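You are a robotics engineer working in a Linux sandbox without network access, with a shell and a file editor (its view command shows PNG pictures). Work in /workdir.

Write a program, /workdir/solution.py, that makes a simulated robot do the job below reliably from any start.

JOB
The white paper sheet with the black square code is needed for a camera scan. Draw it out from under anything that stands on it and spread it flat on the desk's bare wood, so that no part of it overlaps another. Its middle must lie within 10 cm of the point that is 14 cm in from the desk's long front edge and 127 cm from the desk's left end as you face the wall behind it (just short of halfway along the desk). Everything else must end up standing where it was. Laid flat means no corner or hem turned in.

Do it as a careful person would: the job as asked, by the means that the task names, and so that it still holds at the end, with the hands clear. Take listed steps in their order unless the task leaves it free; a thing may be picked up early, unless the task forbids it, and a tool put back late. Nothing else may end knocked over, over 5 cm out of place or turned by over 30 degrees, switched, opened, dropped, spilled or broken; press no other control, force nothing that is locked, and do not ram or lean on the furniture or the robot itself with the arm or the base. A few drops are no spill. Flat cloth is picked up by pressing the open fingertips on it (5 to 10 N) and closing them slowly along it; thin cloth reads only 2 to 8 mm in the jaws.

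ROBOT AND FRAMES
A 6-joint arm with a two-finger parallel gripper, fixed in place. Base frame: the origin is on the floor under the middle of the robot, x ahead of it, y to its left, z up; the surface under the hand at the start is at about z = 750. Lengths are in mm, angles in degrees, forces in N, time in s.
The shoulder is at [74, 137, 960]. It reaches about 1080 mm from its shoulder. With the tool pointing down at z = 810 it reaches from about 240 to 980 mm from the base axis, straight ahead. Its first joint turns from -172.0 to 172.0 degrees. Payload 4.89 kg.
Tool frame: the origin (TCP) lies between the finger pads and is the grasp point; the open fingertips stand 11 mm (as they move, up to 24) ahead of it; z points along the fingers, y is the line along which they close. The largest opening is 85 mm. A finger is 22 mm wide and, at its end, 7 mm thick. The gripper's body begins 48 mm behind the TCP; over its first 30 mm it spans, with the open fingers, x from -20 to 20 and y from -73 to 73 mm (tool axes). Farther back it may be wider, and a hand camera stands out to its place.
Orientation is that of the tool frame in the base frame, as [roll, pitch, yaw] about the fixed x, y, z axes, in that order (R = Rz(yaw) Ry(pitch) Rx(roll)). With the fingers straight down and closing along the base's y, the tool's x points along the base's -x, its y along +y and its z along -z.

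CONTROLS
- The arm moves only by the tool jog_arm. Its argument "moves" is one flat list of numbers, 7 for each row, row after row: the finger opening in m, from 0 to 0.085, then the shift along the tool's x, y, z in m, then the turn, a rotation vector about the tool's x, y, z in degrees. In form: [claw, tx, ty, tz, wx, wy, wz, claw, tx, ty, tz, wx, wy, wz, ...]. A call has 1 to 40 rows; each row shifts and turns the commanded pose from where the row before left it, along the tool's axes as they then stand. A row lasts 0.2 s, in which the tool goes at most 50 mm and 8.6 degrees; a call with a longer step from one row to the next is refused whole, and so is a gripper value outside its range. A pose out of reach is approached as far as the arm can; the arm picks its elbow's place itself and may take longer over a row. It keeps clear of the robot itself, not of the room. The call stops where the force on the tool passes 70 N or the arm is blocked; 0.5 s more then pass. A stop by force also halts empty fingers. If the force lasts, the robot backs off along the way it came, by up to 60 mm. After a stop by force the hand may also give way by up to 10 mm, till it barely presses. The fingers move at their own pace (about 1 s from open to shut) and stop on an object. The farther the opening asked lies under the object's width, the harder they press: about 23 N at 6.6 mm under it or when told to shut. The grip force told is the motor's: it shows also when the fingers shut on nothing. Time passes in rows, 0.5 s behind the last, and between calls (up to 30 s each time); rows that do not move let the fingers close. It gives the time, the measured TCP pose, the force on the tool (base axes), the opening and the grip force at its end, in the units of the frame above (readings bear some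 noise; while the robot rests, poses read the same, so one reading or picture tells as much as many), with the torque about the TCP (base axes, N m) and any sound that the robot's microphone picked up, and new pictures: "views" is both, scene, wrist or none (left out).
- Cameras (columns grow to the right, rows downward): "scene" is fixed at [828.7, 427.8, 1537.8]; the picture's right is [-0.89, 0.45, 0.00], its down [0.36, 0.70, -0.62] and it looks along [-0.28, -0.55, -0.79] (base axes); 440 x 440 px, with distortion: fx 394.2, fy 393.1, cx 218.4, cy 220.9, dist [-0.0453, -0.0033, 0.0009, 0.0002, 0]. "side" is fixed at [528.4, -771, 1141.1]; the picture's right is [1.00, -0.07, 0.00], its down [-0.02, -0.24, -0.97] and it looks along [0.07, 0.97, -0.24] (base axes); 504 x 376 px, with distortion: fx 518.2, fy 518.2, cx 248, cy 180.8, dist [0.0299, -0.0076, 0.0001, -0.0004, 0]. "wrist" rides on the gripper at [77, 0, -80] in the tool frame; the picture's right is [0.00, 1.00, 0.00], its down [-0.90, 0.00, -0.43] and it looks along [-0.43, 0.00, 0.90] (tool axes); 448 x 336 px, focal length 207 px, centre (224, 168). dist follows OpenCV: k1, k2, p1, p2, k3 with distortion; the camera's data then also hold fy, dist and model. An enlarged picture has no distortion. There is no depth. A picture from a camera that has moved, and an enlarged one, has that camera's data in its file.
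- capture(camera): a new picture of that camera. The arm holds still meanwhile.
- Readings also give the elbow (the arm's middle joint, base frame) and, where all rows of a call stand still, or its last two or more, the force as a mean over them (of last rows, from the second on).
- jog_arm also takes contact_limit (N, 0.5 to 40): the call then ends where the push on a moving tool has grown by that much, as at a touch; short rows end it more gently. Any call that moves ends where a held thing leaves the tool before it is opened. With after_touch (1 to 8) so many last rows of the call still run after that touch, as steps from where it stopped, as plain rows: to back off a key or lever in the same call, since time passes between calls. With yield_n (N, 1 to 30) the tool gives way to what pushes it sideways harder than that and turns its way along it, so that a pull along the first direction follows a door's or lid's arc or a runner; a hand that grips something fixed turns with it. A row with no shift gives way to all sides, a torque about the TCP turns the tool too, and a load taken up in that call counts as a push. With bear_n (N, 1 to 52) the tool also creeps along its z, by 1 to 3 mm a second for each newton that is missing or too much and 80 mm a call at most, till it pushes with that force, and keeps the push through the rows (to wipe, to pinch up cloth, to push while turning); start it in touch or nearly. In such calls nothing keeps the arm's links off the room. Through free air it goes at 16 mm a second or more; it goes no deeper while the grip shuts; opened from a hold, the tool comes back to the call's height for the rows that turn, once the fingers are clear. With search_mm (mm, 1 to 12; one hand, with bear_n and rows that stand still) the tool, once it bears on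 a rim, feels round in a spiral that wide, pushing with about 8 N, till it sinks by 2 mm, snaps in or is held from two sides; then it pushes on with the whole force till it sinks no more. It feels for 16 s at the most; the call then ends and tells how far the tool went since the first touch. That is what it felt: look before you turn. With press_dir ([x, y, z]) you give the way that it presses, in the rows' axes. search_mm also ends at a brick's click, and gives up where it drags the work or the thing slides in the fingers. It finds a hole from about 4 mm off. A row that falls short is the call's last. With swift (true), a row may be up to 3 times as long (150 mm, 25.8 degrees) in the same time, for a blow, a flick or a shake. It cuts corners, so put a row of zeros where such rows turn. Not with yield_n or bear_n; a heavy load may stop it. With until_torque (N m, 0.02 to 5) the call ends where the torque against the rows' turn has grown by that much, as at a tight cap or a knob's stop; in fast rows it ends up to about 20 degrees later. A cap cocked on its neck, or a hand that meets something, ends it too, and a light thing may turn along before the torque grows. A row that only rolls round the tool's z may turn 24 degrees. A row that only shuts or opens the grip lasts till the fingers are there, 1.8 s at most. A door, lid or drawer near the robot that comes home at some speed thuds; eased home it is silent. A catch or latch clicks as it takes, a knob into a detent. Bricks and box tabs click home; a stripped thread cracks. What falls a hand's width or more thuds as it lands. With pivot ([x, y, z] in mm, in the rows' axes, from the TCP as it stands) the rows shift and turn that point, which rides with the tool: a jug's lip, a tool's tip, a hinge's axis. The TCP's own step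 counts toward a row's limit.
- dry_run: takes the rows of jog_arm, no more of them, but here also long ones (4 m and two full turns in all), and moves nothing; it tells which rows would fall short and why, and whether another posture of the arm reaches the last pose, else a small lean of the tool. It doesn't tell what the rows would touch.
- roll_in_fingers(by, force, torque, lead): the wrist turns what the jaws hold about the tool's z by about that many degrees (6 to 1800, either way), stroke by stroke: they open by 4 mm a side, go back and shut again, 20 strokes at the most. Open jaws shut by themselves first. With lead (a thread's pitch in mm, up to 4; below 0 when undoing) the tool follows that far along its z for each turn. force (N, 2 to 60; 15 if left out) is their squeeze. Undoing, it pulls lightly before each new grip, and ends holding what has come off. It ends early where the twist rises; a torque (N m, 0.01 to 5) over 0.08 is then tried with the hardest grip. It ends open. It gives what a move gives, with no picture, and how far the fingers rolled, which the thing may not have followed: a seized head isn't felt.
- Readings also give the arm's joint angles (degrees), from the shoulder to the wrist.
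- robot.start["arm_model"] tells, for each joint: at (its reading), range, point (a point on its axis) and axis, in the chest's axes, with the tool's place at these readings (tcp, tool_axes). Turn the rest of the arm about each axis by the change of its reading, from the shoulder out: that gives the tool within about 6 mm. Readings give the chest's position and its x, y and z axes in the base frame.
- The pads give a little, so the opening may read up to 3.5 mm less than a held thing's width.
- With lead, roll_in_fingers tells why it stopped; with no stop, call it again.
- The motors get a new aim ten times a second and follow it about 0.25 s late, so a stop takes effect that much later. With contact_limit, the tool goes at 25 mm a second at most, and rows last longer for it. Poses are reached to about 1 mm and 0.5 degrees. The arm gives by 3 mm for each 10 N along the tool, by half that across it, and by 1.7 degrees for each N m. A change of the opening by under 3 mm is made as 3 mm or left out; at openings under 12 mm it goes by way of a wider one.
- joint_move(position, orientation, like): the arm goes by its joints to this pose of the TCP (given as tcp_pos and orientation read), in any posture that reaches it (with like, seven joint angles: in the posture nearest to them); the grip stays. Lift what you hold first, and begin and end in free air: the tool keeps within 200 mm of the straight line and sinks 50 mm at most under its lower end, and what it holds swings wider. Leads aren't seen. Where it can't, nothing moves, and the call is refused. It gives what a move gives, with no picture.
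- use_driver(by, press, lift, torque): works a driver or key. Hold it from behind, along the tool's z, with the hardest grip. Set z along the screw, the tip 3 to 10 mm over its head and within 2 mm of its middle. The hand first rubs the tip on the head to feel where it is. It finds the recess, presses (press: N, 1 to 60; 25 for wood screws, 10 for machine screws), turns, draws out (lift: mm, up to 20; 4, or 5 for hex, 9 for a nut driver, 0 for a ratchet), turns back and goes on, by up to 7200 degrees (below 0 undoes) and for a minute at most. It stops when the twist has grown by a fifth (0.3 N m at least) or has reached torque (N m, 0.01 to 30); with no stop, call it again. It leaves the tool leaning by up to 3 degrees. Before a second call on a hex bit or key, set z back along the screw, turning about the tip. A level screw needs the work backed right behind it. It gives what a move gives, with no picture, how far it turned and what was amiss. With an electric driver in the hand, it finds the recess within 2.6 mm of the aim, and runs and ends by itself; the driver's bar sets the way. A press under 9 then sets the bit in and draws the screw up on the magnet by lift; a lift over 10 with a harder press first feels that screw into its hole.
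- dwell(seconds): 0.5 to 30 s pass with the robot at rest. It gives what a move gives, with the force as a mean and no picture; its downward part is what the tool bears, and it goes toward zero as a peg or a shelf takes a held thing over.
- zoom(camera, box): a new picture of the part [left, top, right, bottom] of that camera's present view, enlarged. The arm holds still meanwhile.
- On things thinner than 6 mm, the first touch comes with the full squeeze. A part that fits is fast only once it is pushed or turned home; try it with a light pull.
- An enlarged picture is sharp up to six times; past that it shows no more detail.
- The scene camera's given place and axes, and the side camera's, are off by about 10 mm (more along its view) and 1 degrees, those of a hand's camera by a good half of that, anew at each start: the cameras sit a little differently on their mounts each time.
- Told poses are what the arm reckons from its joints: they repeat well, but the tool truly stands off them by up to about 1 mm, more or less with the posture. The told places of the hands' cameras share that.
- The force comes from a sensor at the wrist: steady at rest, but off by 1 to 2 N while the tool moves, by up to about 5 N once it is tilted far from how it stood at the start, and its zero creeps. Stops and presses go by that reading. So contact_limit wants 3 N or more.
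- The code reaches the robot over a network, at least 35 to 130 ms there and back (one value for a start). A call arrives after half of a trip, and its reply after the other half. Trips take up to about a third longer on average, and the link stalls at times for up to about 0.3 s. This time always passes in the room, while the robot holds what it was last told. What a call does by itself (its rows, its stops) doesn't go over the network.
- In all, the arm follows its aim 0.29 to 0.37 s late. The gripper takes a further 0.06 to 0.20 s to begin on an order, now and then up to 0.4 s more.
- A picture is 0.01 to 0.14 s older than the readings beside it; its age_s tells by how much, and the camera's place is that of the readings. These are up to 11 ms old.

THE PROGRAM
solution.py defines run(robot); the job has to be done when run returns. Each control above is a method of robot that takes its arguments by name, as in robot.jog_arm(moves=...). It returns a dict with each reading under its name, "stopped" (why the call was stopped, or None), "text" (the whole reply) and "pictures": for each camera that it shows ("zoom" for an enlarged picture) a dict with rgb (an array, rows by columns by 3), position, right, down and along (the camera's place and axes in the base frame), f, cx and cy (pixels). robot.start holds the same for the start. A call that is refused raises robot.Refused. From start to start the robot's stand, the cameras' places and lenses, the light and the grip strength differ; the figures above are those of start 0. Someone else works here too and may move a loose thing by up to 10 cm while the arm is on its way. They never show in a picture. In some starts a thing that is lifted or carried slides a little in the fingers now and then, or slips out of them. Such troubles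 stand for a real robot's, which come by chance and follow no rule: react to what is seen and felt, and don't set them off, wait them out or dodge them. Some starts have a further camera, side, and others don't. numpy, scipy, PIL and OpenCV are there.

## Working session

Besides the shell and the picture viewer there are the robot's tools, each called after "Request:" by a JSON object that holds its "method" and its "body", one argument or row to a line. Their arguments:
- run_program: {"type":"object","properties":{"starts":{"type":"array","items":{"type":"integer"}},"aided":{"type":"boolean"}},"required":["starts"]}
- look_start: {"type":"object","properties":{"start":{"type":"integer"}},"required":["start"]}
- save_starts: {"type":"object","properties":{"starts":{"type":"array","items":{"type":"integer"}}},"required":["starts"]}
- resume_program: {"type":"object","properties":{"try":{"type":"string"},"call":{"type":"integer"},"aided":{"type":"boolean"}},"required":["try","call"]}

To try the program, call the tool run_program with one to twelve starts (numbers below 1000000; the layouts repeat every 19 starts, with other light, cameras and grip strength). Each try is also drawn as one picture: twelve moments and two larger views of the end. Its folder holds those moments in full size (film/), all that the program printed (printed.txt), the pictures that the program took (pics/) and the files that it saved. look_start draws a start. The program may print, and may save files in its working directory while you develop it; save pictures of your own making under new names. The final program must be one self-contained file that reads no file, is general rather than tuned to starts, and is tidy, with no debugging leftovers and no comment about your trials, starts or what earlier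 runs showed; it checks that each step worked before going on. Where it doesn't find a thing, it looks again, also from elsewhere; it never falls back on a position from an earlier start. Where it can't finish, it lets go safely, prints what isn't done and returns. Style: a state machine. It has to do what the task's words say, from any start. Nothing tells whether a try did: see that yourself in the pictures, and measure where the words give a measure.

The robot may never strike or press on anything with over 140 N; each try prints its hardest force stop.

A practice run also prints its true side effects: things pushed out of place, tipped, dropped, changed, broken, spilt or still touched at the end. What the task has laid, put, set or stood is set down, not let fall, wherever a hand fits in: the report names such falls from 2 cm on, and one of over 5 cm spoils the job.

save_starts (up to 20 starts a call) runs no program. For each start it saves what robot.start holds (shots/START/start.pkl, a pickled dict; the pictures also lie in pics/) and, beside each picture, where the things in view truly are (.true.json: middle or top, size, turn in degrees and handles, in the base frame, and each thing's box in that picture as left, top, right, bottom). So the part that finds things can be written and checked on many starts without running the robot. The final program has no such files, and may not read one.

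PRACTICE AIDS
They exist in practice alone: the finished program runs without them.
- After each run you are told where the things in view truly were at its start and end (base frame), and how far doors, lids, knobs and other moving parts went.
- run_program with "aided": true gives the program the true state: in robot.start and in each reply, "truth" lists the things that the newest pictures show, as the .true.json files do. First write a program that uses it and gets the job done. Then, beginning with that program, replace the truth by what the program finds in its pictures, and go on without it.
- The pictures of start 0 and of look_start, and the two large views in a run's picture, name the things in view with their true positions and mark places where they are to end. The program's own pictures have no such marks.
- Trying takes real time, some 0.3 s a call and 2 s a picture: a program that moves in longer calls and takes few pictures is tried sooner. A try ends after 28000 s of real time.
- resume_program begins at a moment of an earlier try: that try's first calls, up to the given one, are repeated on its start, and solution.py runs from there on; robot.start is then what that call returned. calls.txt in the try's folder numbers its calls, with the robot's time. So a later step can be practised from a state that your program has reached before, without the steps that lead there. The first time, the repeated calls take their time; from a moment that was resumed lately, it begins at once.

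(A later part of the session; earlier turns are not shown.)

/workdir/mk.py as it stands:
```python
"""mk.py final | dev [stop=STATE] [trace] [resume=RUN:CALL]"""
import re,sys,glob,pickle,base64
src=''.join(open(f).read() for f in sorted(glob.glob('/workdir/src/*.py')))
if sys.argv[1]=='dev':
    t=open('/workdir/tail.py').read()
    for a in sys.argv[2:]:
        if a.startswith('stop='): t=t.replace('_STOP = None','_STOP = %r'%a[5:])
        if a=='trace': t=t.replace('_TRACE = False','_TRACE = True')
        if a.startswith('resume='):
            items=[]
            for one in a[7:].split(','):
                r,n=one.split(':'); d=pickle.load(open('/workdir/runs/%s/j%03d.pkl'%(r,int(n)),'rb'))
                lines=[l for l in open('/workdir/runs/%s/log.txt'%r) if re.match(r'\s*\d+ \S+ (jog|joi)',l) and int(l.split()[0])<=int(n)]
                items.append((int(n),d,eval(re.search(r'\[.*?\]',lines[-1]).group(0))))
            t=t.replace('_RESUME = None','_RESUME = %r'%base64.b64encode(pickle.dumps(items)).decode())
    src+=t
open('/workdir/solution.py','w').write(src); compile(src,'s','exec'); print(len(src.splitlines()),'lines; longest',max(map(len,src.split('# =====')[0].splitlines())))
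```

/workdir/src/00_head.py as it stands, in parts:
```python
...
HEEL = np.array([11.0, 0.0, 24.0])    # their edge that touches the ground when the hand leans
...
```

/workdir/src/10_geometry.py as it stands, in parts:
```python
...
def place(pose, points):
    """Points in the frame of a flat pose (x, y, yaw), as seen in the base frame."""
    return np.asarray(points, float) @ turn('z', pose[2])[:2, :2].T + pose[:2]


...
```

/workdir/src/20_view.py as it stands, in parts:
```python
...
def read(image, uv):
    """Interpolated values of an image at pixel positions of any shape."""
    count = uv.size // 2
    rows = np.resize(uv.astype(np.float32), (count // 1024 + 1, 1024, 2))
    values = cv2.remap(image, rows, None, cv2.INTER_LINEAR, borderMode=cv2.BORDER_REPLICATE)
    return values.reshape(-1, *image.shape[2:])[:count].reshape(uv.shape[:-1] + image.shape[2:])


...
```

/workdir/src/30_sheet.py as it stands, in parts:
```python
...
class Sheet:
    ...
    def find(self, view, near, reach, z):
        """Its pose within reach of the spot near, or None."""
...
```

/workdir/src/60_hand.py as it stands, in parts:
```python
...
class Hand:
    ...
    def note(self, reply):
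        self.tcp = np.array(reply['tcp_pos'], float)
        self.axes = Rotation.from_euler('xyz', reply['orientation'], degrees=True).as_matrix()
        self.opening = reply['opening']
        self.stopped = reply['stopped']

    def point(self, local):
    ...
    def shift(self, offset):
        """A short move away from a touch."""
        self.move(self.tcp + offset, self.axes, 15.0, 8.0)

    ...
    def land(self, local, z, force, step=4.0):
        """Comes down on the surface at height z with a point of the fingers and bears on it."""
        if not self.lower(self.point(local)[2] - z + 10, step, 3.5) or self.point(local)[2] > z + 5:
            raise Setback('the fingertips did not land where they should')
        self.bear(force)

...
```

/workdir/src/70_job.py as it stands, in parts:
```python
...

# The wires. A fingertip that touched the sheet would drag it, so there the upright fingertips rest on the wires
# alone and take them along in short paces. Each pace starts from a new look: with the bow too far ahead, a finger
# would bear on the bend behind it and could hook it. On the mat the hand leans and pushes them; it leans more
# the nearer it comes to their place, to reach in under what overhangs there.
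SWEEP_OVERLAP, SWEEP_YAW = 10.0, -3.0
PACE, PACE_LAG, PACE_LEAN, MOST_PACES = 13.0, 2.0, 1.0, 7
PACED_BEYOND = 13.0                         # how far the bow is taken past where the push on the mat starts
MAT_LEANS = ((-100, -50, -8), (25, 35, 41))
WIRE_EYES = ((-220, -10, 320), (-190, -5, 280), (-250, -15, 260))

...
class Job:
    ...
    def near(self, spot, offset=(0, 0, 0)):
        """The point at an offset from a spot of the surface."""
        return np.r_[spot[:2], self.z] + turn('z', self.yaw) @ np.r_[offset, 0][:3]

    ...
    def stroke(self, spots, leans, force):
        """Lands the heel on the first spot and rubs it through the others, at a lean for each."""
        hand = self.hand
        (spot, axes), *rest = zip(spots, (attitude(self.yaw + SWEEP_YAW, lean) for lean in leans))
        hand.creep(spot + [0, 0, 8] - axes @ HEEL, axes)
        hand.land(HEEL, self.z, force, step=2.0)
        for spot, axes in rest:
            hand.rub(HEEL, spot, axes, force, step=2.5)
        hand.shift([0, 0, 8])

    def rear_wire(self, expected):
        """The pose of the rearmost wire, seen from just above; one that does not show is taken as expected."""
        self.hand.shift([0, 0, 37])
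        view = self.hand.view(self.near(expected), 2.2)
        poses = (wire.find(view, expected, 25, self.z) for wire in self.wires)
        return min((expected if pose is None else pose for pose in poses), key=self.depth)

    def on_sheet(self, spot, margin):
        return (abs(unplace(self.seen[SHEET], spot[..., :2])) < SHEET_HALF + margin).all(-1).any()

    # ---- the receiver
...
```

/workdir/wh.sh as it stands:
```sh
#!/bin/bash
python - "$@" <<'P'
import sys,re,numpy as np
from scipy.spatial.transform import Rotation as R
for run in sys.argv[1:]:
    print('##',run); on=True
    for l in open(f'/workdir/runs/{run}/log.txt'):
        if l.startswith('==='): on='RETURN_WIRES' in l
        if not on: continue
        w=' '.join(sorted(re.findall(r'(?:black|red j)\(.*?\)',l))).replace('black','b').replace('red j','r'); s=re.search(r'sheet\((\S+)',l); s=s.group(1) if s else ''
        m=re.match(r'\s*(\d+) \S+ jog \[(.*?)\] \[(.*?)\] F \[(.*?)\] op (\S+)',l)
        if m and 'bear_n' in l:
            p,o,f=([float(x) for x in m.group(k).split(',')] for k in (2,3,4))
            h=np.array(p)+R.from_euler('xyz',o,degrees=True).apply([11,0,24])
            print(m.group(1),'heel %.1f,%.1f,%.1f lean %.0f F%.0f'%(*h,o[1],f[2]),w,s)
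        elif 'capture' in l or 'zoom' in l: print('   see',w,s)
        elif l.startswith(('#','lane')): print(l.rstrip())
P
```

Request:
{"method": "run_program", "body": {
  "starts": [18386,241,30,35,42,43],
  "aided": true
}}

```text
start 18386: the program ran to its end; ended at 406 s after 252 calls; force stops 0; side effects: phone was pushed out of place; picture: runs/085_start18386/film.png
truly, at the start (base frame, mm): marker sheet middle [917.0, -37.0, 753.0], its own corners [[877.0, 140.0, 753.0], [763.0, -134.0, 753.0], [957.0, -215.0, 753.0], [1071.0, 60.0, 754.0]], 100% lying open; desk front strip top [600.0, -420.0, 750.0], turned -90.0 degrees; propeller nut middle [659.0, 297.0, 907.0], turned -90.0 degrees; aisle side heavy motor middle [659.0, 297.0, 860.0], turned to -0.0 degrees (shut 0.0, open 360.0); usb stick middle [844.0, 195.0, 758.0], turned -4.0 degrees
truly, at the end (base frame, mm): marker sheet middle [784.0, -31.0, 752.0], its own corners [[753.0, 148.0, 755.0], [626.0, -121.0, 750.0], [815.0, -211.0, 753.0], [942.0, 58.0, 753.0]], 100% lying open; desk front strip top [600.0, -420.0, 750.0], turned -90.0 degrees; inner whip aerial middle [833.0, 34.0, 875.0], turned to -0.2 degrees (shut 0.0, open 75.0); propeller nut middle [1034.0, -36.0, 911.0], turned -90.0 degrees; outer whip aerial middle [836.0, 111.0, 877.0], turned to -0.2 degrees (shut 0.0, open 75.0); receiver power button middle [810.0, 15.0, 825.0], slid to -0.0 (shut 0.0, open 1.0); inner heavy motor middle [1034.0, -36.0, 864.0], turned to -0.0 degrees (shut 0.0, open 360.0); lock nut middle [856.0, -206.0, 877.0], turned -90.0 degrees; aisle side propeller middle [850.0, -190.0, 870.0], turned -90.0 degrees; aisle side small motor middle [856.0, -206.0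, 857.0], turned to 0.0 degrees (shut 0.0, open 360.0); video receiver middle [811.0, 77.0, 793.0], turned -92.0 degrees; inner small motor middle [1071.0, -82.0, 857.0], turned to 0.0 degrees (shut 0.0, open 360.0); receiver stand middle [851.0, 75.0, 770.0], turned to 58.0 degrees (shut 0.0, open 58.0); cream flight battery middle [983.0, -190.0, 881.0], turned -90.0 degrees; battery strap middle [1008.0, -233.0, 901.0], turned to -0.0 degrees (shut 0.0, open 150.0); black jumper wire middle [1004.0, -24.0, 754.0]
truly, parts that move: aisle side heavy motor turns from 0 (shut) to 360 (open) degrees: -0 at the start, -0 to -0 on the way, -0 at the end; aisle side small motor turns from 0 (shut) to 360 (open) degrees: 0 at the start, 0 to 0 on the way, 0 at the end; battery strap turns from 0 (shut) to 150 (open) degrees: -0 at the start, -0 to -0 on the way, -0 at the end; outer small motor turns from 0 (shut) to 360 (open) degrees: -0 at the start, -0 to -0 on the way, -0 at the end; inner whip aerial turns from 0 (shut) to 75 (open) degrees: -0 at the start, -0.2 to -0 on the way, -0.2 at the end; receiver power button slides from 0 (shut) to 1 (open) mm: -0 at the start, -0 to -0 on the way, -0 at the end; receiver search button slides from 0 (shut) to 1 (open) mm: -0 at the start, -0 to -0 on the way, -0 at the end; receiver band button slides from 0 (shut) to 1 (open) mm: -0 at the start, -0 to -0 on the way, -0 at the end
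The phone has slipped; taking a new hold.
The phone has slipped; taking a new hold.
The phone has slipped; taking a new hold.
The phone has slipped; taking a new hold.
The phone has slipped; taking a new hold.
Done: the sheet lies flat in its place and the other things are back where they were.

start 241: the program ran to its end; ended at 390 s after 203 calls; force stops 0; side effects: phone was pushed out of place; picture: runs/085_start241/film.png
truly, at the start (base frame, mm): marker sheet middle [917.0, -37.0, 753.0], its own corners [[877.0, 140.0, 753.0], [763.0, -134.0, 753.0], [957.0, -215.0, 753.0], [1071.0, 60.0, 754.0]], 100% lying open; desk front strip top [600.0, -420.0, 750.0], turned -90.0 degrees; propeller nut middle [659.0, 297.0, 907.0], turned -90.0 degrees; aisle side heavy motor middle [659.0, 297.0, 860.0], turned to -0.0 degrees (shut 0.0, open 360.0); usb stick middle [844.0, 195.0, 758.0], turned -4.0 degrees
truly, at the end (base frame, mm): marker sheet middle [785.0, -30.0, 752.0], its own corners [[751.0, 149.0, 754.0], [627.0, -121.0, 750.0], [818.0, -209.0, 753.0], [942.0, 61.0, 753.0]], 100% lying open; desk front strip top [600.0, -420.0, 750.0], turned -90.0 degrees; inner whip aerial middle [832.0, 36.0, 875.0], turned to -0.2 degrees (shut 0.0, open 75.0); propeller nut middle [1034.0, -36.0, 911.0], turned -90.0 degrees; inner heavy motor middle [1034.0, -36.0, 864.0], turned to 0.0 degrees (shut 0.0, open 360.0); receiver power button middle [810.0, 17.0, 825.0], slid to -0.0 (shut 0.0, open 1.0); outer whip aerial middle [835.0, 113.0, 877.0], turned to -0.2 degrees (shut 0.0, open 75.0); receiver search button middle [805.0, 17.0, 811.0], slid to -0.0 (shut 0.0, open 1.0); receiver band button middle [801.0, 17.0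, 798.0], slid to -0.0 (shut 0.0, open 1.0); inner small motor middle [1071.0, -82.0, 857.0], turned to -0.0 degrees (shut 0.0, open 360.0); video receiver middle [811.0, 79.0, 793.0], turned -91.0 degrees; aisle side propeller middle [850.0, -190.0, 870.0], turned -90.0 degrees; receiver stand middle [850.0, 78.0, 770.0], turned to 58.0 degrees (shut 0.0, open 58.0); aisle side small motor middle [856.0, -206.0, 857.0], turned to 0.0 degrees (shut 0.0, open 360.0); black jumper wire middle [1007.0, -24.0, 756.0]; red jumper wire middle [1008.0, -28.0, 754.0]
truly, parts that move: aisle side heavy motor turns from 0 (shut) to 360 (open) degrees: -0 at the start, -0 to -0 on the way, 0 at the end; aisle side small motor turns from 0 (shut) to 360 (open) degrees: 0 at the start, 0 to 0 on the way, 0 at the end; battery strap turns from 0 (shut) to 150 (open) degrees: -0 at the start, -0 to -0 on the way, -0 at the end; phone stand turns from 0 (shut) to 44 (open) degrees: 44 at the start, 43.8 to 44 on the way, 43.8 at the end; outer small motor turns from 0 (shut) to 360 (open) degrees: -0 at the start, -0 to -0 on the way, -0 at the end; inner whip aerial turns from 0 (shut) to 75 (open) degrees: -0 at the start, -0.2 to -0 on the way, -0.2 at the end; receiver power button slides from 0 (shut) to 1 (open) mm: -0 at the start, -0 to -0 on the way, -0 at the end; receiver search button slides from 0 (shut) to 1 (open) mm: -0 at the start, -0 to -0 on the way, -0 at the end
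Setback in putting the wires back: a wire is not in sight.
Setback in putting the wires back: a wire is not in sight.
Done: the sheet lies flat in its place and the other things are back where they were.

start 30: the program ran to its end; ended at 270 s after 157 calls; force stops 0; side effects: phone was pushed out of place; picture: runs/085_start30/film.png
truly, at the start (base frame, mm): marker sheet middle [917.0, 13.0, 753.0], its own corners [[877.0, 190.0, 753.0], [763.0, -84.0, 753.0], [957.0, -165.0, 753.0], [1071.0, 110.0, 754.0]], 100% lying open; desk front strip top [600.0, -370.0, 750.0], turned -90.0 degrees; propeller nut middle [659.0, 347.0, 907.0], turned -90.0 degrees; lock nut middle [857.0, -156.0, 877.0], turned -90.0 degrees; aisle side propeller middle [851.0, -140.0, 870.0], turned -90.0 degrees; aisle side small motor middle [857.0, -156.0, 857.0], turned to 0.0 degrees (shut 0.0, open 360.0); aisle side heavy motor middle [659.0, 347.0, 860.0], turned to -0.0 degrees (shut 0.0, open 360.0)
truly, at the end (base frame, mm): marker sheet middle [785.0, 18.0, 752.0], its own corners [[750.0, 197.0, 752.0], [629.0, -74.0, 750.0], [820.0, -160.0, 753.0], [942.0, 111.0, 753.0]], 100% lying open; inner whip aerial middle [832.0, 85.0, 875.0], turned to -0.2 degrees (shut 0.0, open 75.0); propeller nut middle [1034.0, 14.0, 911.0], turned -90.0 degrees; outer whip aerial middle [834.0, 162.0, 877.0], turned to -0.2 degrees (shut 0.0, open 75.0); receiver power button middle [810.0, 65.0, 825.0], slid to -0.0 (shut 0.0, open 1.0); inner heavy motor middle [1034.0, 14.0, 864.0], turned to 0.0 degrees (shut 0.0, open 360.0); lock nut middle [856.0, -156.0, 877.0], turned -90.0 degrees; aisle side propeller middle [850.0, -140.0, 870.0], turned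 -90.0 degrees; aisle side small motor middle [856.0, -156.0, 857.0], turned to 0.0 degrees (shut 0.0, open 360.0); video receiver middle [810.0, 127.0, 793.0], turned -91.0 degrees; inner small motor middle [1071.0, -32.0, 857.0], turned to 0.0 degrees (shut 0.0, open 360.0); receiver stand middle [850.0, 127.0, 770.0], turned to 58.0 degrees (shut 0.0, open 58.0); cream flight battery middle [984.0, -140.0, 881.0], turned -90.0 degrees; battery strap middle [1008.0, -183.0, 901.0], turned to -0.0 degrees (shut 0.0, open 150.0); black jumper wire middle [1007.0, 26.0, 754.0]; red jumper wire middle [1009.0, 23.0, 754.0]
truly, parts that move: aisle side small motor turns from 0 (shut) to 360 (open) degrees: 0 at the start, 0 to 0 on the way, 0 at the end; aisle side heavy motor turns from 0 (shut) to 360 (open) degrees: -0 at the start, -0 to -0 on the way, -0 at the end; battery strap turns from 0 (shut) to 150 (open) degrees: -0 at the start, -0 to -0 on the way, -0 at the end; outer small motor turns from 0 (shut) to 360 (open) degrees: -0 at the start, -0 to -0 on the way, -0 at the end; phone stand turns from 0 (shut) to 44 (open) degrees: 44 at the start, 43.8 to 44 on the way, 43.8 at the end; inner whip aerial turns from 0 (shut) to 75 (open) degrees: -0 at the start, -0.2 to -0 on the way, -0.2 at the end; receiver power button slides from 0 (shut) to 1 (open) mm: -0 at the start, -0 to -0 on the way, -0 at the end; receiver search button slides from 0 (shut) to 1 (open) mm: -0 at the start, -0 to -0 on the way, -0 at the end
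Done: the sheet lies flat in its place and the other things are back where they were.

start 35: the program ran to its end; ended at 271 s after 157 calls; force stops 0; side effects: phone was pushed out of place; picture: runs/085_start35/film.png
truly, at the start (base frame, mm): marker sheet middle [917.0, 13.0, 753.0], its own corners [[877.0, 190.0, 753.0], [763.0, -84.0, 753.0], [957.0, -165.0, 753.0], [1071.0, 109.0, 754.0]], 100% lying open; desk front strip top [600.0, -370.0, 750.0], turned -90.0 degrees; propeller nut middle [659.0, 347.0, 907.0], turned -90.0 degrees; aisle side heavy motor middle [659.0, 347.0, 860.0], turned to -0.0 degrees (shut 0.0, open 360.0)
truly, at the end (base frame, mm): marker sheet middle [783.0, 17.0, 752.0], its own corners [[752.0, 197.0, 752.0], [625.0, -72.0, 750.0], [814.0, -162.0, 753.0], [941.0, 107.0, 753.0]], 100% lying open; desk front strip top [600.0, -370.0, 750.0], turned -90.0 degrees; inner whip aerial middle [831.0, 83.0, 875.0], turned to -0.1 degrees (shut 0.0, open 75.0); propeller nut middle [1034.0, 14.0, 911.0], turned -90.0 degrees; outer whip aerial middle [835.0, 160.0, 877.0], turned to -0.2 degrees (shut 0.0, open 75.0); receiver power button middle [808.0, 64.0, 825.0], slid to -0.0 (shut 0.0, open 1.0); receiver search button middle [804.0, 64.0, 811.0], slid to -0.0 (shut 0.0, open 1.0); inner heavy motor middle [1034.0, 14.0, 864.0], turned to -0.0 degrees (shut 0.0, open 360.0); lock nut middle [856.0, -156.0, 877.0], turned -90.0 degrees; aisle side propeller middle [850.0, -140.0, 870.0], turned -90.0 degrees; aisle side small motor middle [856.0, -156.0, 857.0], turned to -0.0 degrees (shut 0.0, open 360.0); video receiver middle [810.0, 126.0, 793.0], turned -92.0 degrees; inner small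 motor middle [1071.0, -32.0, 857.0], turned to -0.0 degrees (shut 0.0, open 360.0); receiver stand middle [850.0, 124.0, 770.0], turned to 58.0 degrees (shut 0.0, open 58.0); cream flight battery middle [984.0, -141.0, 881.0], turned -90.0 degrees; battery strap middle [1008.0, -184.0, 901.0], turned to -0.0 degrees (shut 0.0, open 150.0)
truly, parts that move: aisle side heavy motor turns from 0 (shut) to 360 (open) degrees: -0 at the start, -0 to -0 on the way, -0 at the end; aisle side small motor turns from 0 (shut) to 360 (open) degrees: 0 at the start, 0 to 0 on the way, -0 at the end; battery strap turns from 0 (shut) to 150 (open) degrees: -0 at the start, -0 to -0 on the way, -0 at the end; outer small motor turns from 0 (shut) to 360 (open) degrees: -0 at the start, -0 to -0 on the way, -0 at the end; phone stand turns from 0 (shut) to 44 (open) degrees: 44 at the start, 43.8 to 44 on the way, 43.8 at the end; inner whip aerial turns from 0 (shut) to 75 (open) degrees: -0 at the start, -0.1 to -0 on the way, -0.1 at the end; receiver power button slides from 0 (shut) to 1 (open) mm: -0 at the start, -0 to -0 on the way, -0 at the end; receiver search button slides from 0 (shut) to 1 (open) mm: -0 at the start, -0 to -0 on the way, -0 at the end
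Done: the sheet lies flat in its place and the other things are back where they were.

start 42: the program ran to its end; ended at 283 s after 157 calls; force stops 0; side effects: phone was pushed out of place; picture: runs/085_start42/film.png
truly, at the start (base frame, mm): marker sheet middle [917.0, -37.0, 753.0], its own corners [[877.0, 140.0, 753.0], [763.0, -134.0, 753.0], [957.0, -215.0, 753.0], [1071.0, 60.0, 754.0]], 100% lying open; desk front strip top [600.0, -420.0, 750.0], turned -90.0 degrees
truly, at the end (base frame, mm): marker sheet middle [784.0, -31.0, 752.0], its own corners [[753.0, 148.0, 753.0], [625.0, -120.0, 750.0], [815.0, -210.0, 753.0], [942.0, 58.0, 753.0]], 100% lying open; desk front strip top [600.0, -420.0, 750.0], turned -90.0 degrees; inner whip aerial middle [832.0, 35.0, 875.0], turned to -0.2 degrees (shut 0.0, open 75.0); propeller nut middle [1034.0, -36.0, 911.0], turned -90.0 degrees; outer whip aerial middle [835.0, 111.0, 877.0], turned to -0.2 degrees (shut 0.0, open 75.0); receiver power button middle [809.0, 15.0, 825.0], slid to -0.0 (shut 0.0, open 1.0); inner heavy motor middle [1034.0, -36.0, 864.0], turned to -0.0 degrees (shut 0.0, open 360.0); receiver band button middle [801.0, 16.0, 798.0], slid to -0.0 (shut 0.0, open 1.0); lock nut middle [856.0, -206.0, 877.0], turned -90.0 degrees; aisle side propeller middle [850.0, -190.0, 870.0], turned -90.0 degrees; aisle side small motor middle [856.0, -206.0, 857.0], turned to -0.0 degrees (shut 0.0, open 360.0); video receiver middle [811.0, 77.0, 793.0], turned -92.0 degrees; inner small motor middle [1071.0, -82.0, 857.0], turned to 0.0 degrees (shut 0.0, open 360.0); receiver stand middle [851.0, 76.0, 770.0], turned to 58.0 degrees (shut 0.0, open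 58.0); cream flight battery middle [984.0, -190.0, 881.0], turned -90.0 degrees; battery strap middle [1008.0, -233.0, 901.0], turned to -0.0 degrees (shut 0.0, open 150.0)
truly, parts that move: aisle side small motor turns from 0 (shut) to 360 (open) degrees: 0 at the start, 0 to 0 on the way, -0 at the end; battery strap turns from 0 (shut) to 150 (open) degrees: -0 at the start, -0 to -0 on the way, -0 at the end; phone stand turns from 0 (shut) to 44 (open) degrees: 44 at the start, 43.8 to 44 on the way, 43.8 at the end; inner whip aerial turns from 0 (shut) to 75 (open) degrees: -0 at the start, -0.2 to -0 on the way, -0.2 at the end; outer small motor turns from 0 (shut) to 360 (open) degrees: -0 at the start, -0 to -0 on the way, -0 at the end; receiver power button slides from 0 (shut) to 1 (open) mm: -0 at the start, -0 to -0 on the way, -0 at the end; receiver search button slides from 0 (shut) to 1 (open) mm: -0 at the start, -0 to -0 on the way, -0 at the end; receiver band button slides from 0 (shut) to 1 (open) mm: -0 at the start, -0 to -0 on the way, -0 at the end
Done: the sheet lies flat in its place and the other things are back where they were.

start 43: the program ran to its end; ended at 284 s after 157 calls; force stops 0; side effects: phone was pushed out of place; picture: runs/085_start43/film.png
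truly, at the start (base frame, mm): marker sheet middle [917.0, 13.0, 753.0], its own corners [[877.0, 190.0, 753.0], [763.0, -84.0, 753.0], [957.0, -165.0, 753.0], [1071.0, 109.0, 754.0]], 100% lying open; desk front strip top [600.0, -370.0, 750.0], turned -90.0 degrees; propeller nut middle [659.0, 347.0, 907.0], turned -90.0 degrees; aisle side heavy motor middle [659.0, 347.0, 860.0], turned to -0.0 degrees (shut 0.0, open 360.0)
truly, at the end (base frame, mm): marker sheet middle [783.0, 20.0, 752.0], its own corners [[752.0, 199.0, 753.0], [625.0, -70.0, 750.0], [814.0, -160.0, 753.0], [941.0, 109.0, 753.0]], 100% lying open; desk front strip top [600.0, -370.0, 750.0], turned -90.0 degrees; inner whip aerial middle [832.0, 85.0, 875.0], turned to -0.2 degrees (shut 0.0, open 75.0); propeller nut middle [1034.0, 14.0, 911.0], turned -90.0 degrees; outer whip aerial middle [835.0, 162.0, 877.0], turned to -0.2 degrees (shut 0.0, open 75.0); receiver power button middle [809.0, 66.0, 825.0], slid to -0.0 (shut 0.0, open 1.0); receiver search button middle [805.0, 66.0, 811.0], slid to -0.0 (shut 0.0, open 1.0); inner heavy motor middle [1034.0, 14.0, 864.0], turned to -0.0 degrees (shut 0.0, open 360.0); lock nut middle [856.0, -156.0, 877.0], turned -90.0 degrees; aisle side propeller middle [850.0, -140.0, 870.0], turned -90.0 degrees; aisle side small motor middle [856.0, -156.0, 857.0], turned to -0.0 degrees (shut 0.0, open 360.0); video receiver middle [810.0, 128.0, 793.0], turned -92.0 degrees; inner small motor middle [1071.0, -32.0, 857.0], turned to 0.0 degrees (shut 0.0, open 360.0); receiver stand middle [850.0, 126.0, 770.0], turned to 58.0 degrees (shut 0.0, open 58.0); cream flight battery middle [983.0, -141.0, 881.0], turned -90.0 degrees; battery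 strap middle [1008.0, -184.0, 901.0], turned to -0.0 degrees (shut 0.0, open 150.0)
truly, parts that move: aisle side heavy motor turns from 0 (shut) to 360 (open) degrees: -0 at the start, -0 to -0 on the way, 0 at the end; aisle side small motor turns from 0 (shut) to 360 (open) degrees: 0 at the start, 0 to 0 on the way, -0 at the end; battery strap turns from 0 (shut) to 150 (open) degrees: -0 at the start, -0 to -0 on the way, -0 at the end; outer small motor turns from 0 (shut) to 360 (open) degrees: -0 at the start, -0 to -0 on the way, -0 at the end; phone stand turns from 0 (shut) to 44 (open) degrees: 44 at the start, 43.8 to 44 on the way, 43.8 at the end; inner whip aerial turns from 0 (shut) to 75 (open) degrees: -0 at the start, -0.2 to -0 on the way, -0.2 at the end; receiver power button slides from 0 (shut) to 1 (open) mm: -0 at the start, -0 to -0 on the way, -0 at the end; receiver search button slides from 0 (shut) to 1 (open) mm: -0 at the start, -0 to -0 on the way, -0 at the end
Done: the sheet lies flat in its place and the other things are back where they were.
```

```bash
cd /workdir && cp -r src old/src_085 && python wp.py $(cd runs; ls -d 085_*); for r in runs/085_*; do echo $r $(grep "wire . True" $r/log.txt | awk '{print $2 ($NF=="None" ? "-" : "+")}' | tr '\n' ' '); done; ./wh.sh 085_start241 | cut -c1-120 | tail -32; grep "wire . " runs/085_start241/log.txt | tail -22 | cut -c1-90
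```

```text
start18386 zero -0.8 | wire-heel land 1 -1 -1 -2 end 1 -2 -1 -1 | dy 6 F 5 4 5 4 | final 920 a-11 mat 1
start241 zero 1.3 | wire-heel land -1 -2 -3 -3 end -1 -5 -8 -9 | dy 4 F 3 3 3 3 | final 915 a-12 mat -4
start30 zero 0.6 | wire-heel land 0 -0 1 -1 end 1 -1 -2 -2 | dy 3 F 3 3 3 3 | final 920 a-7 mat 1
start35 zero 0.4 | wire-heel land 0 1 -2 -1 end 0 2 -3 -3 | dy 6 F 4 5 3 3 | final 920 a-5 mat -0
start42 zero 0.3 | wire-heel land 0 -1 -2 -4 end -0 -1 -4 -4 | dy 7 F 3 3 4 4 | final 921 a-9 mat 2
start43 zero 0.4 | wire-heel land -1 -0 -2 -3 end -1 -1 -4 -4 | dy 3 F 3 3 3 3 | final 919 a-12 mat -0
runs/085_start18386 d+ r+ d- r+ d- r+ d- r+
runs/085_start241 d+ r+ d+ r+ d+ r+ d- r+
runs/085_start30 d+ r+ d+ r+ d- r+ d+ r+
runs/085_start35 d+ r+ d+ r+ d+ r+ d+ r+
runs/085_start42 d+ r+ d+ r+ d- r+ d- r+
runs/085_start43 d+ r+ d+ r+ d+ r+ d- r+
   see b(915,-22,754 a-11 top754) r(919,-24,754 a-16 top754) 784,-30,-24.8
   see b(915,-22,754 a-11 top754) r(919,-24,754 a-16 top754) 784,-30,-24.8
   see b(915,-22,754 a-11 top754) r(919,-24,754 a-16 top754) 784,-30,-24.8
144 heel 919.6,-19.7,753.4 lean 25 F4 b(916,-22,755 a-12 top759) r(919,-24,754 a-16 top754) 784,-30,-24.8
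145 heel 937.4,-19.7,753.7 lean 28 F4 b(930,-22,755 a-4 top760) r(932,-26,754 a-10 top754) 784,-30,-24.8
146 heel 956.6,-20.1,754.0 lean 32 F3 b(949,-23,756 a1 top763) r(950,-27,754 a-12 top754) 784,-30,-24.8
147 heel 976.3,-19.4,754.3 lean 36 F4 b(967,-24,757 a7 top764) r(968,-28,754 a-13 top754) 784,-30,-24.8
148 heel 994.5,-21.2,753.9 lean 38 F5 b(985,-26,757 a7 top763) r(986,-29,754 a-14 top754) 784,-30,-24.8
149 heel 1014.8,-19.2,754.3 lean 41 F4 b(1005,-23,757 a6 top763) r(1006,-28,754 a-17 top754) 784,-30,-24.8
   see  784,-30,-24.8
   see b(1005,-23,756 a5 top762) r(1006,-28,754 a-17 top754) 784,-30,-24.8
   see b(1005,-23,756 a5 top762) r(1006,-28,754 a-17 top754) 784,-30,-24.8
   see b(1005,-23,756 a5 top762) r(1006,-28,754 a-17 top754) 784,-30,-24.8
166 heel 919.9,-19.2,752.9 lean 25 F4 b(1005,-23,756 a5 top762) r(1006,-28,754 a-17 top754) 784,-30,-24.8
167 heel 938.2,-20.3,753.1 lean 28 F5 b(1005,-23,756 a5 top762) r(1006,-28,754 a-17 top754) 784,-30,-24.7
168 heel 957.3,-20.5,753.2 lean 32 F5 b(1005,-23,756 a5 top762) r(1006,-28,754 a-17 top754) 784,-30,-24.7
169 heel 976.4,-20.0,753.0 lean 36 F4 b(1005,-23,756 a5 top762) r(1006,-28,754 a-17 top754) 784,-30,-24.7
170 heel 995.6,-19.7,753.0 lean 38 F5 b(1005,-23,756 a5 top762) r(1006,-28,754 a-17 top754) 784,-30,-24.7
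171 heel 1013.8,-20.3,753.0 lean 41 F4 b(1007,-24,756 a8 top763) r(1008,-28,754 a-16 top754) 784,-30,-24.7
   see  784,-30,-24.7
   see b(1007,-24,756 a8 top762) r(1008,-28,754 a-16 top754) 784,-30,-24.7
   see b(1007,-24,756 a8 top762) r(1008,-28,754 a-16 top754) 784,-30,-24.7
   see b(1007,-24,756 a8 top762) r(1008,-28,754 a-16 top754) 784,-30,-24.7
188 heel 924.9,-19.3,753.0 lean 26 F4 b(1007,-24,756 a8 top762) r(1008,-28,754 a-16 top754) 784,-30,-24.7
189 heel 942.0,-20.3,753.1 lean 29 F2 b(1007,-24,756 a8 top762) r(1008,-28,754 a-16 top754) 784,-30,-24.7
190 heel 960.6,-19.9,753.3 lean 33 F5 b(1007,-24,756 a8 top762) r(1008,-28,754 a-16 top754) 784,-30,-24.7
191 heel 978.5,-19.7,753.0 lean 36 F2 b(1007,-24,756 a8 top762) r(1008,-28,754 a-16 top754) 784,-30,-24.7
192 heel 996.8,-19.9,753.1 lean 38 F2 b(1007,-24,756 a8 top762) r(1008,-28,754 a-16 top754) 784,-30,-24.7
193 heel 1013.2,-20.5,753.2 lean 41 F2 b(1007,-24,756 a8 top762) r(1008,-28,754 a-16 top754) 784,-30,-24.7
   see  784,-30,-24.7
   see b(1007,-24,756 a8 top762) r(1008,-28,754 a-16 top754) 784,-30,-24.7
   see b(1007,-24,756 a8 top762) r(1008,-28,754 a-16 top754) 784,-30,-24.7
    wire r True [899.7 -14.2  -0.3] [910.7 -17.2  -4.8]
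    wire d True [911.8 -14.2   0.5] [911.8 -15.2  -0.3]
    wire r True [911.8 -14.2   0.5] [916.8 -17.2  -8.5]
    wire d True [921.8 -15.1  -0.3] [919.8 -15.1  -2.5]
    wire r True [921.8 -15.1  -0.3] [922.8 -19.1 -10.8]
    wire d True [931.9 -15.1  -2.5] None
    wire r True [931.9 -15.1  -2.5] [930.9 -18.1  -8.5]
    wire d False [955.7 -15.5   1.2] None
    wire r False [955.7 -15.5   1.2] [930.4 -19.5  -9.3]
    wire d False [955.7 -15.5   1.2] None
    wire d False [955.7 -15.5   1.2] None
    wire d False [955.7 -15.4   1.2] None
    wire r False [955.7 -15.4   1.2] [1019.4  -25.4  -10. ]
    wire d False [955.7 -15.4   1.2] None
    wire d False [955.7 -15.4   1.2] None
    wire d False [957.9 -16.5   1.2] None
    wire r False [957.9 -16.5   1.2] [1021.8  -24.5   -7.8]
    wire d False [957.9 -16.5   1.2] None
    wire d False [957.9 -16.5   1.2] None
    wire d False [957.8 -16.5   1.2] None
    wire r False [957.8 -16.5   1.2] [1021.6  -25.5   -8.6]
    wire d False [957.8 -16.5   1.2] [1022.6  -12.5   20.7]
```

```bash
cd /workdir && python - <<'P'
s=open('src/70_job.py').read()
old=s[s.index("# The wires. A fingertip"):s.index("MAT_LEANS = ")]
new='''# The wires. A fingertip that touched the sheet would drag it, so there the upright fingertips rest on the wires
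# alone and take them along in short paces. Each pace starts from a new look: with the bow too far ahead, a
# finger would bear on the bend behind it and could hook it. On the mat the hand leans and pushes them; it leans
# more the nearer it comes to their place, to reach in under what overhangs there.
SWEEP_OVERLAP, SWEEP_YAW = 10.0, -3.0
PACE, PACE_LAG, PACE_LEAN, MOST_PACES = 13.5, 2.0, 1.0, 7
PACED_BEYOND = 17.0                         # how far the bow is taken past where the push on the mat starts
WIRE_GAP = 4.0                              # between the bows of wires that have been taken along together
'''
s=s.replace(old,new)
s=s.replace('''        hand.land(HEEL, self.z, force, step=2.0)
        for spot, axes in rest:''','''        force += np.clip(hand.upward_force, -2, 2)   # what the sensor reads in free air
        hand.land(HEEL, self.z, force, step=2.0)
        for spot, axes in rest:''')
old=s[s.index("    def rear_wire("):s.index("    def on_sheet(")]
new='''    def rear_wire(self, expected):
        """The pose of the rearmost wire, seen from just above; one that does not show is taken to trail."""
        self.hand.shift([0, 0, 37])
        view = self.hand.view(self.near(expected), 2.2)
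        poses = [pose for wire in self.wires if (pose := wire.find(view, expected, 25, self.z)) is not None]
        if len(poses) < len(self.wires):
            poses = [expected] + [np.r_[place(pose, (-WIRE_GAP, 0)), pose[2]] for pose in poses]
        return min(poses, key=self.depth)

'''
s=s.replace(old,new)
open('src/70_job.py','w').write(s)
h=open('src/60_hand.py').read()
h=h.replace("        self.stopped = reply['stopped']\n","        self.upward_force = reply['contact_force'][2]\n        self.stopped = reply['stopped']\n")
open('src/60_hand.py','w').write(h)
P
python --version; python mk.py dev trace stop=FREE_SHEET; python - <<'P'
import pickle,glob
d=pickle.load(open(sorted(glob.glob('/workdir/shots/*/start.pkl'))[0],'rb')); print(d['contact_force'])
P
```

```text
Python 3.13.15
1347 lines; longest 113
[0.0, 0.0, 0.0]
```

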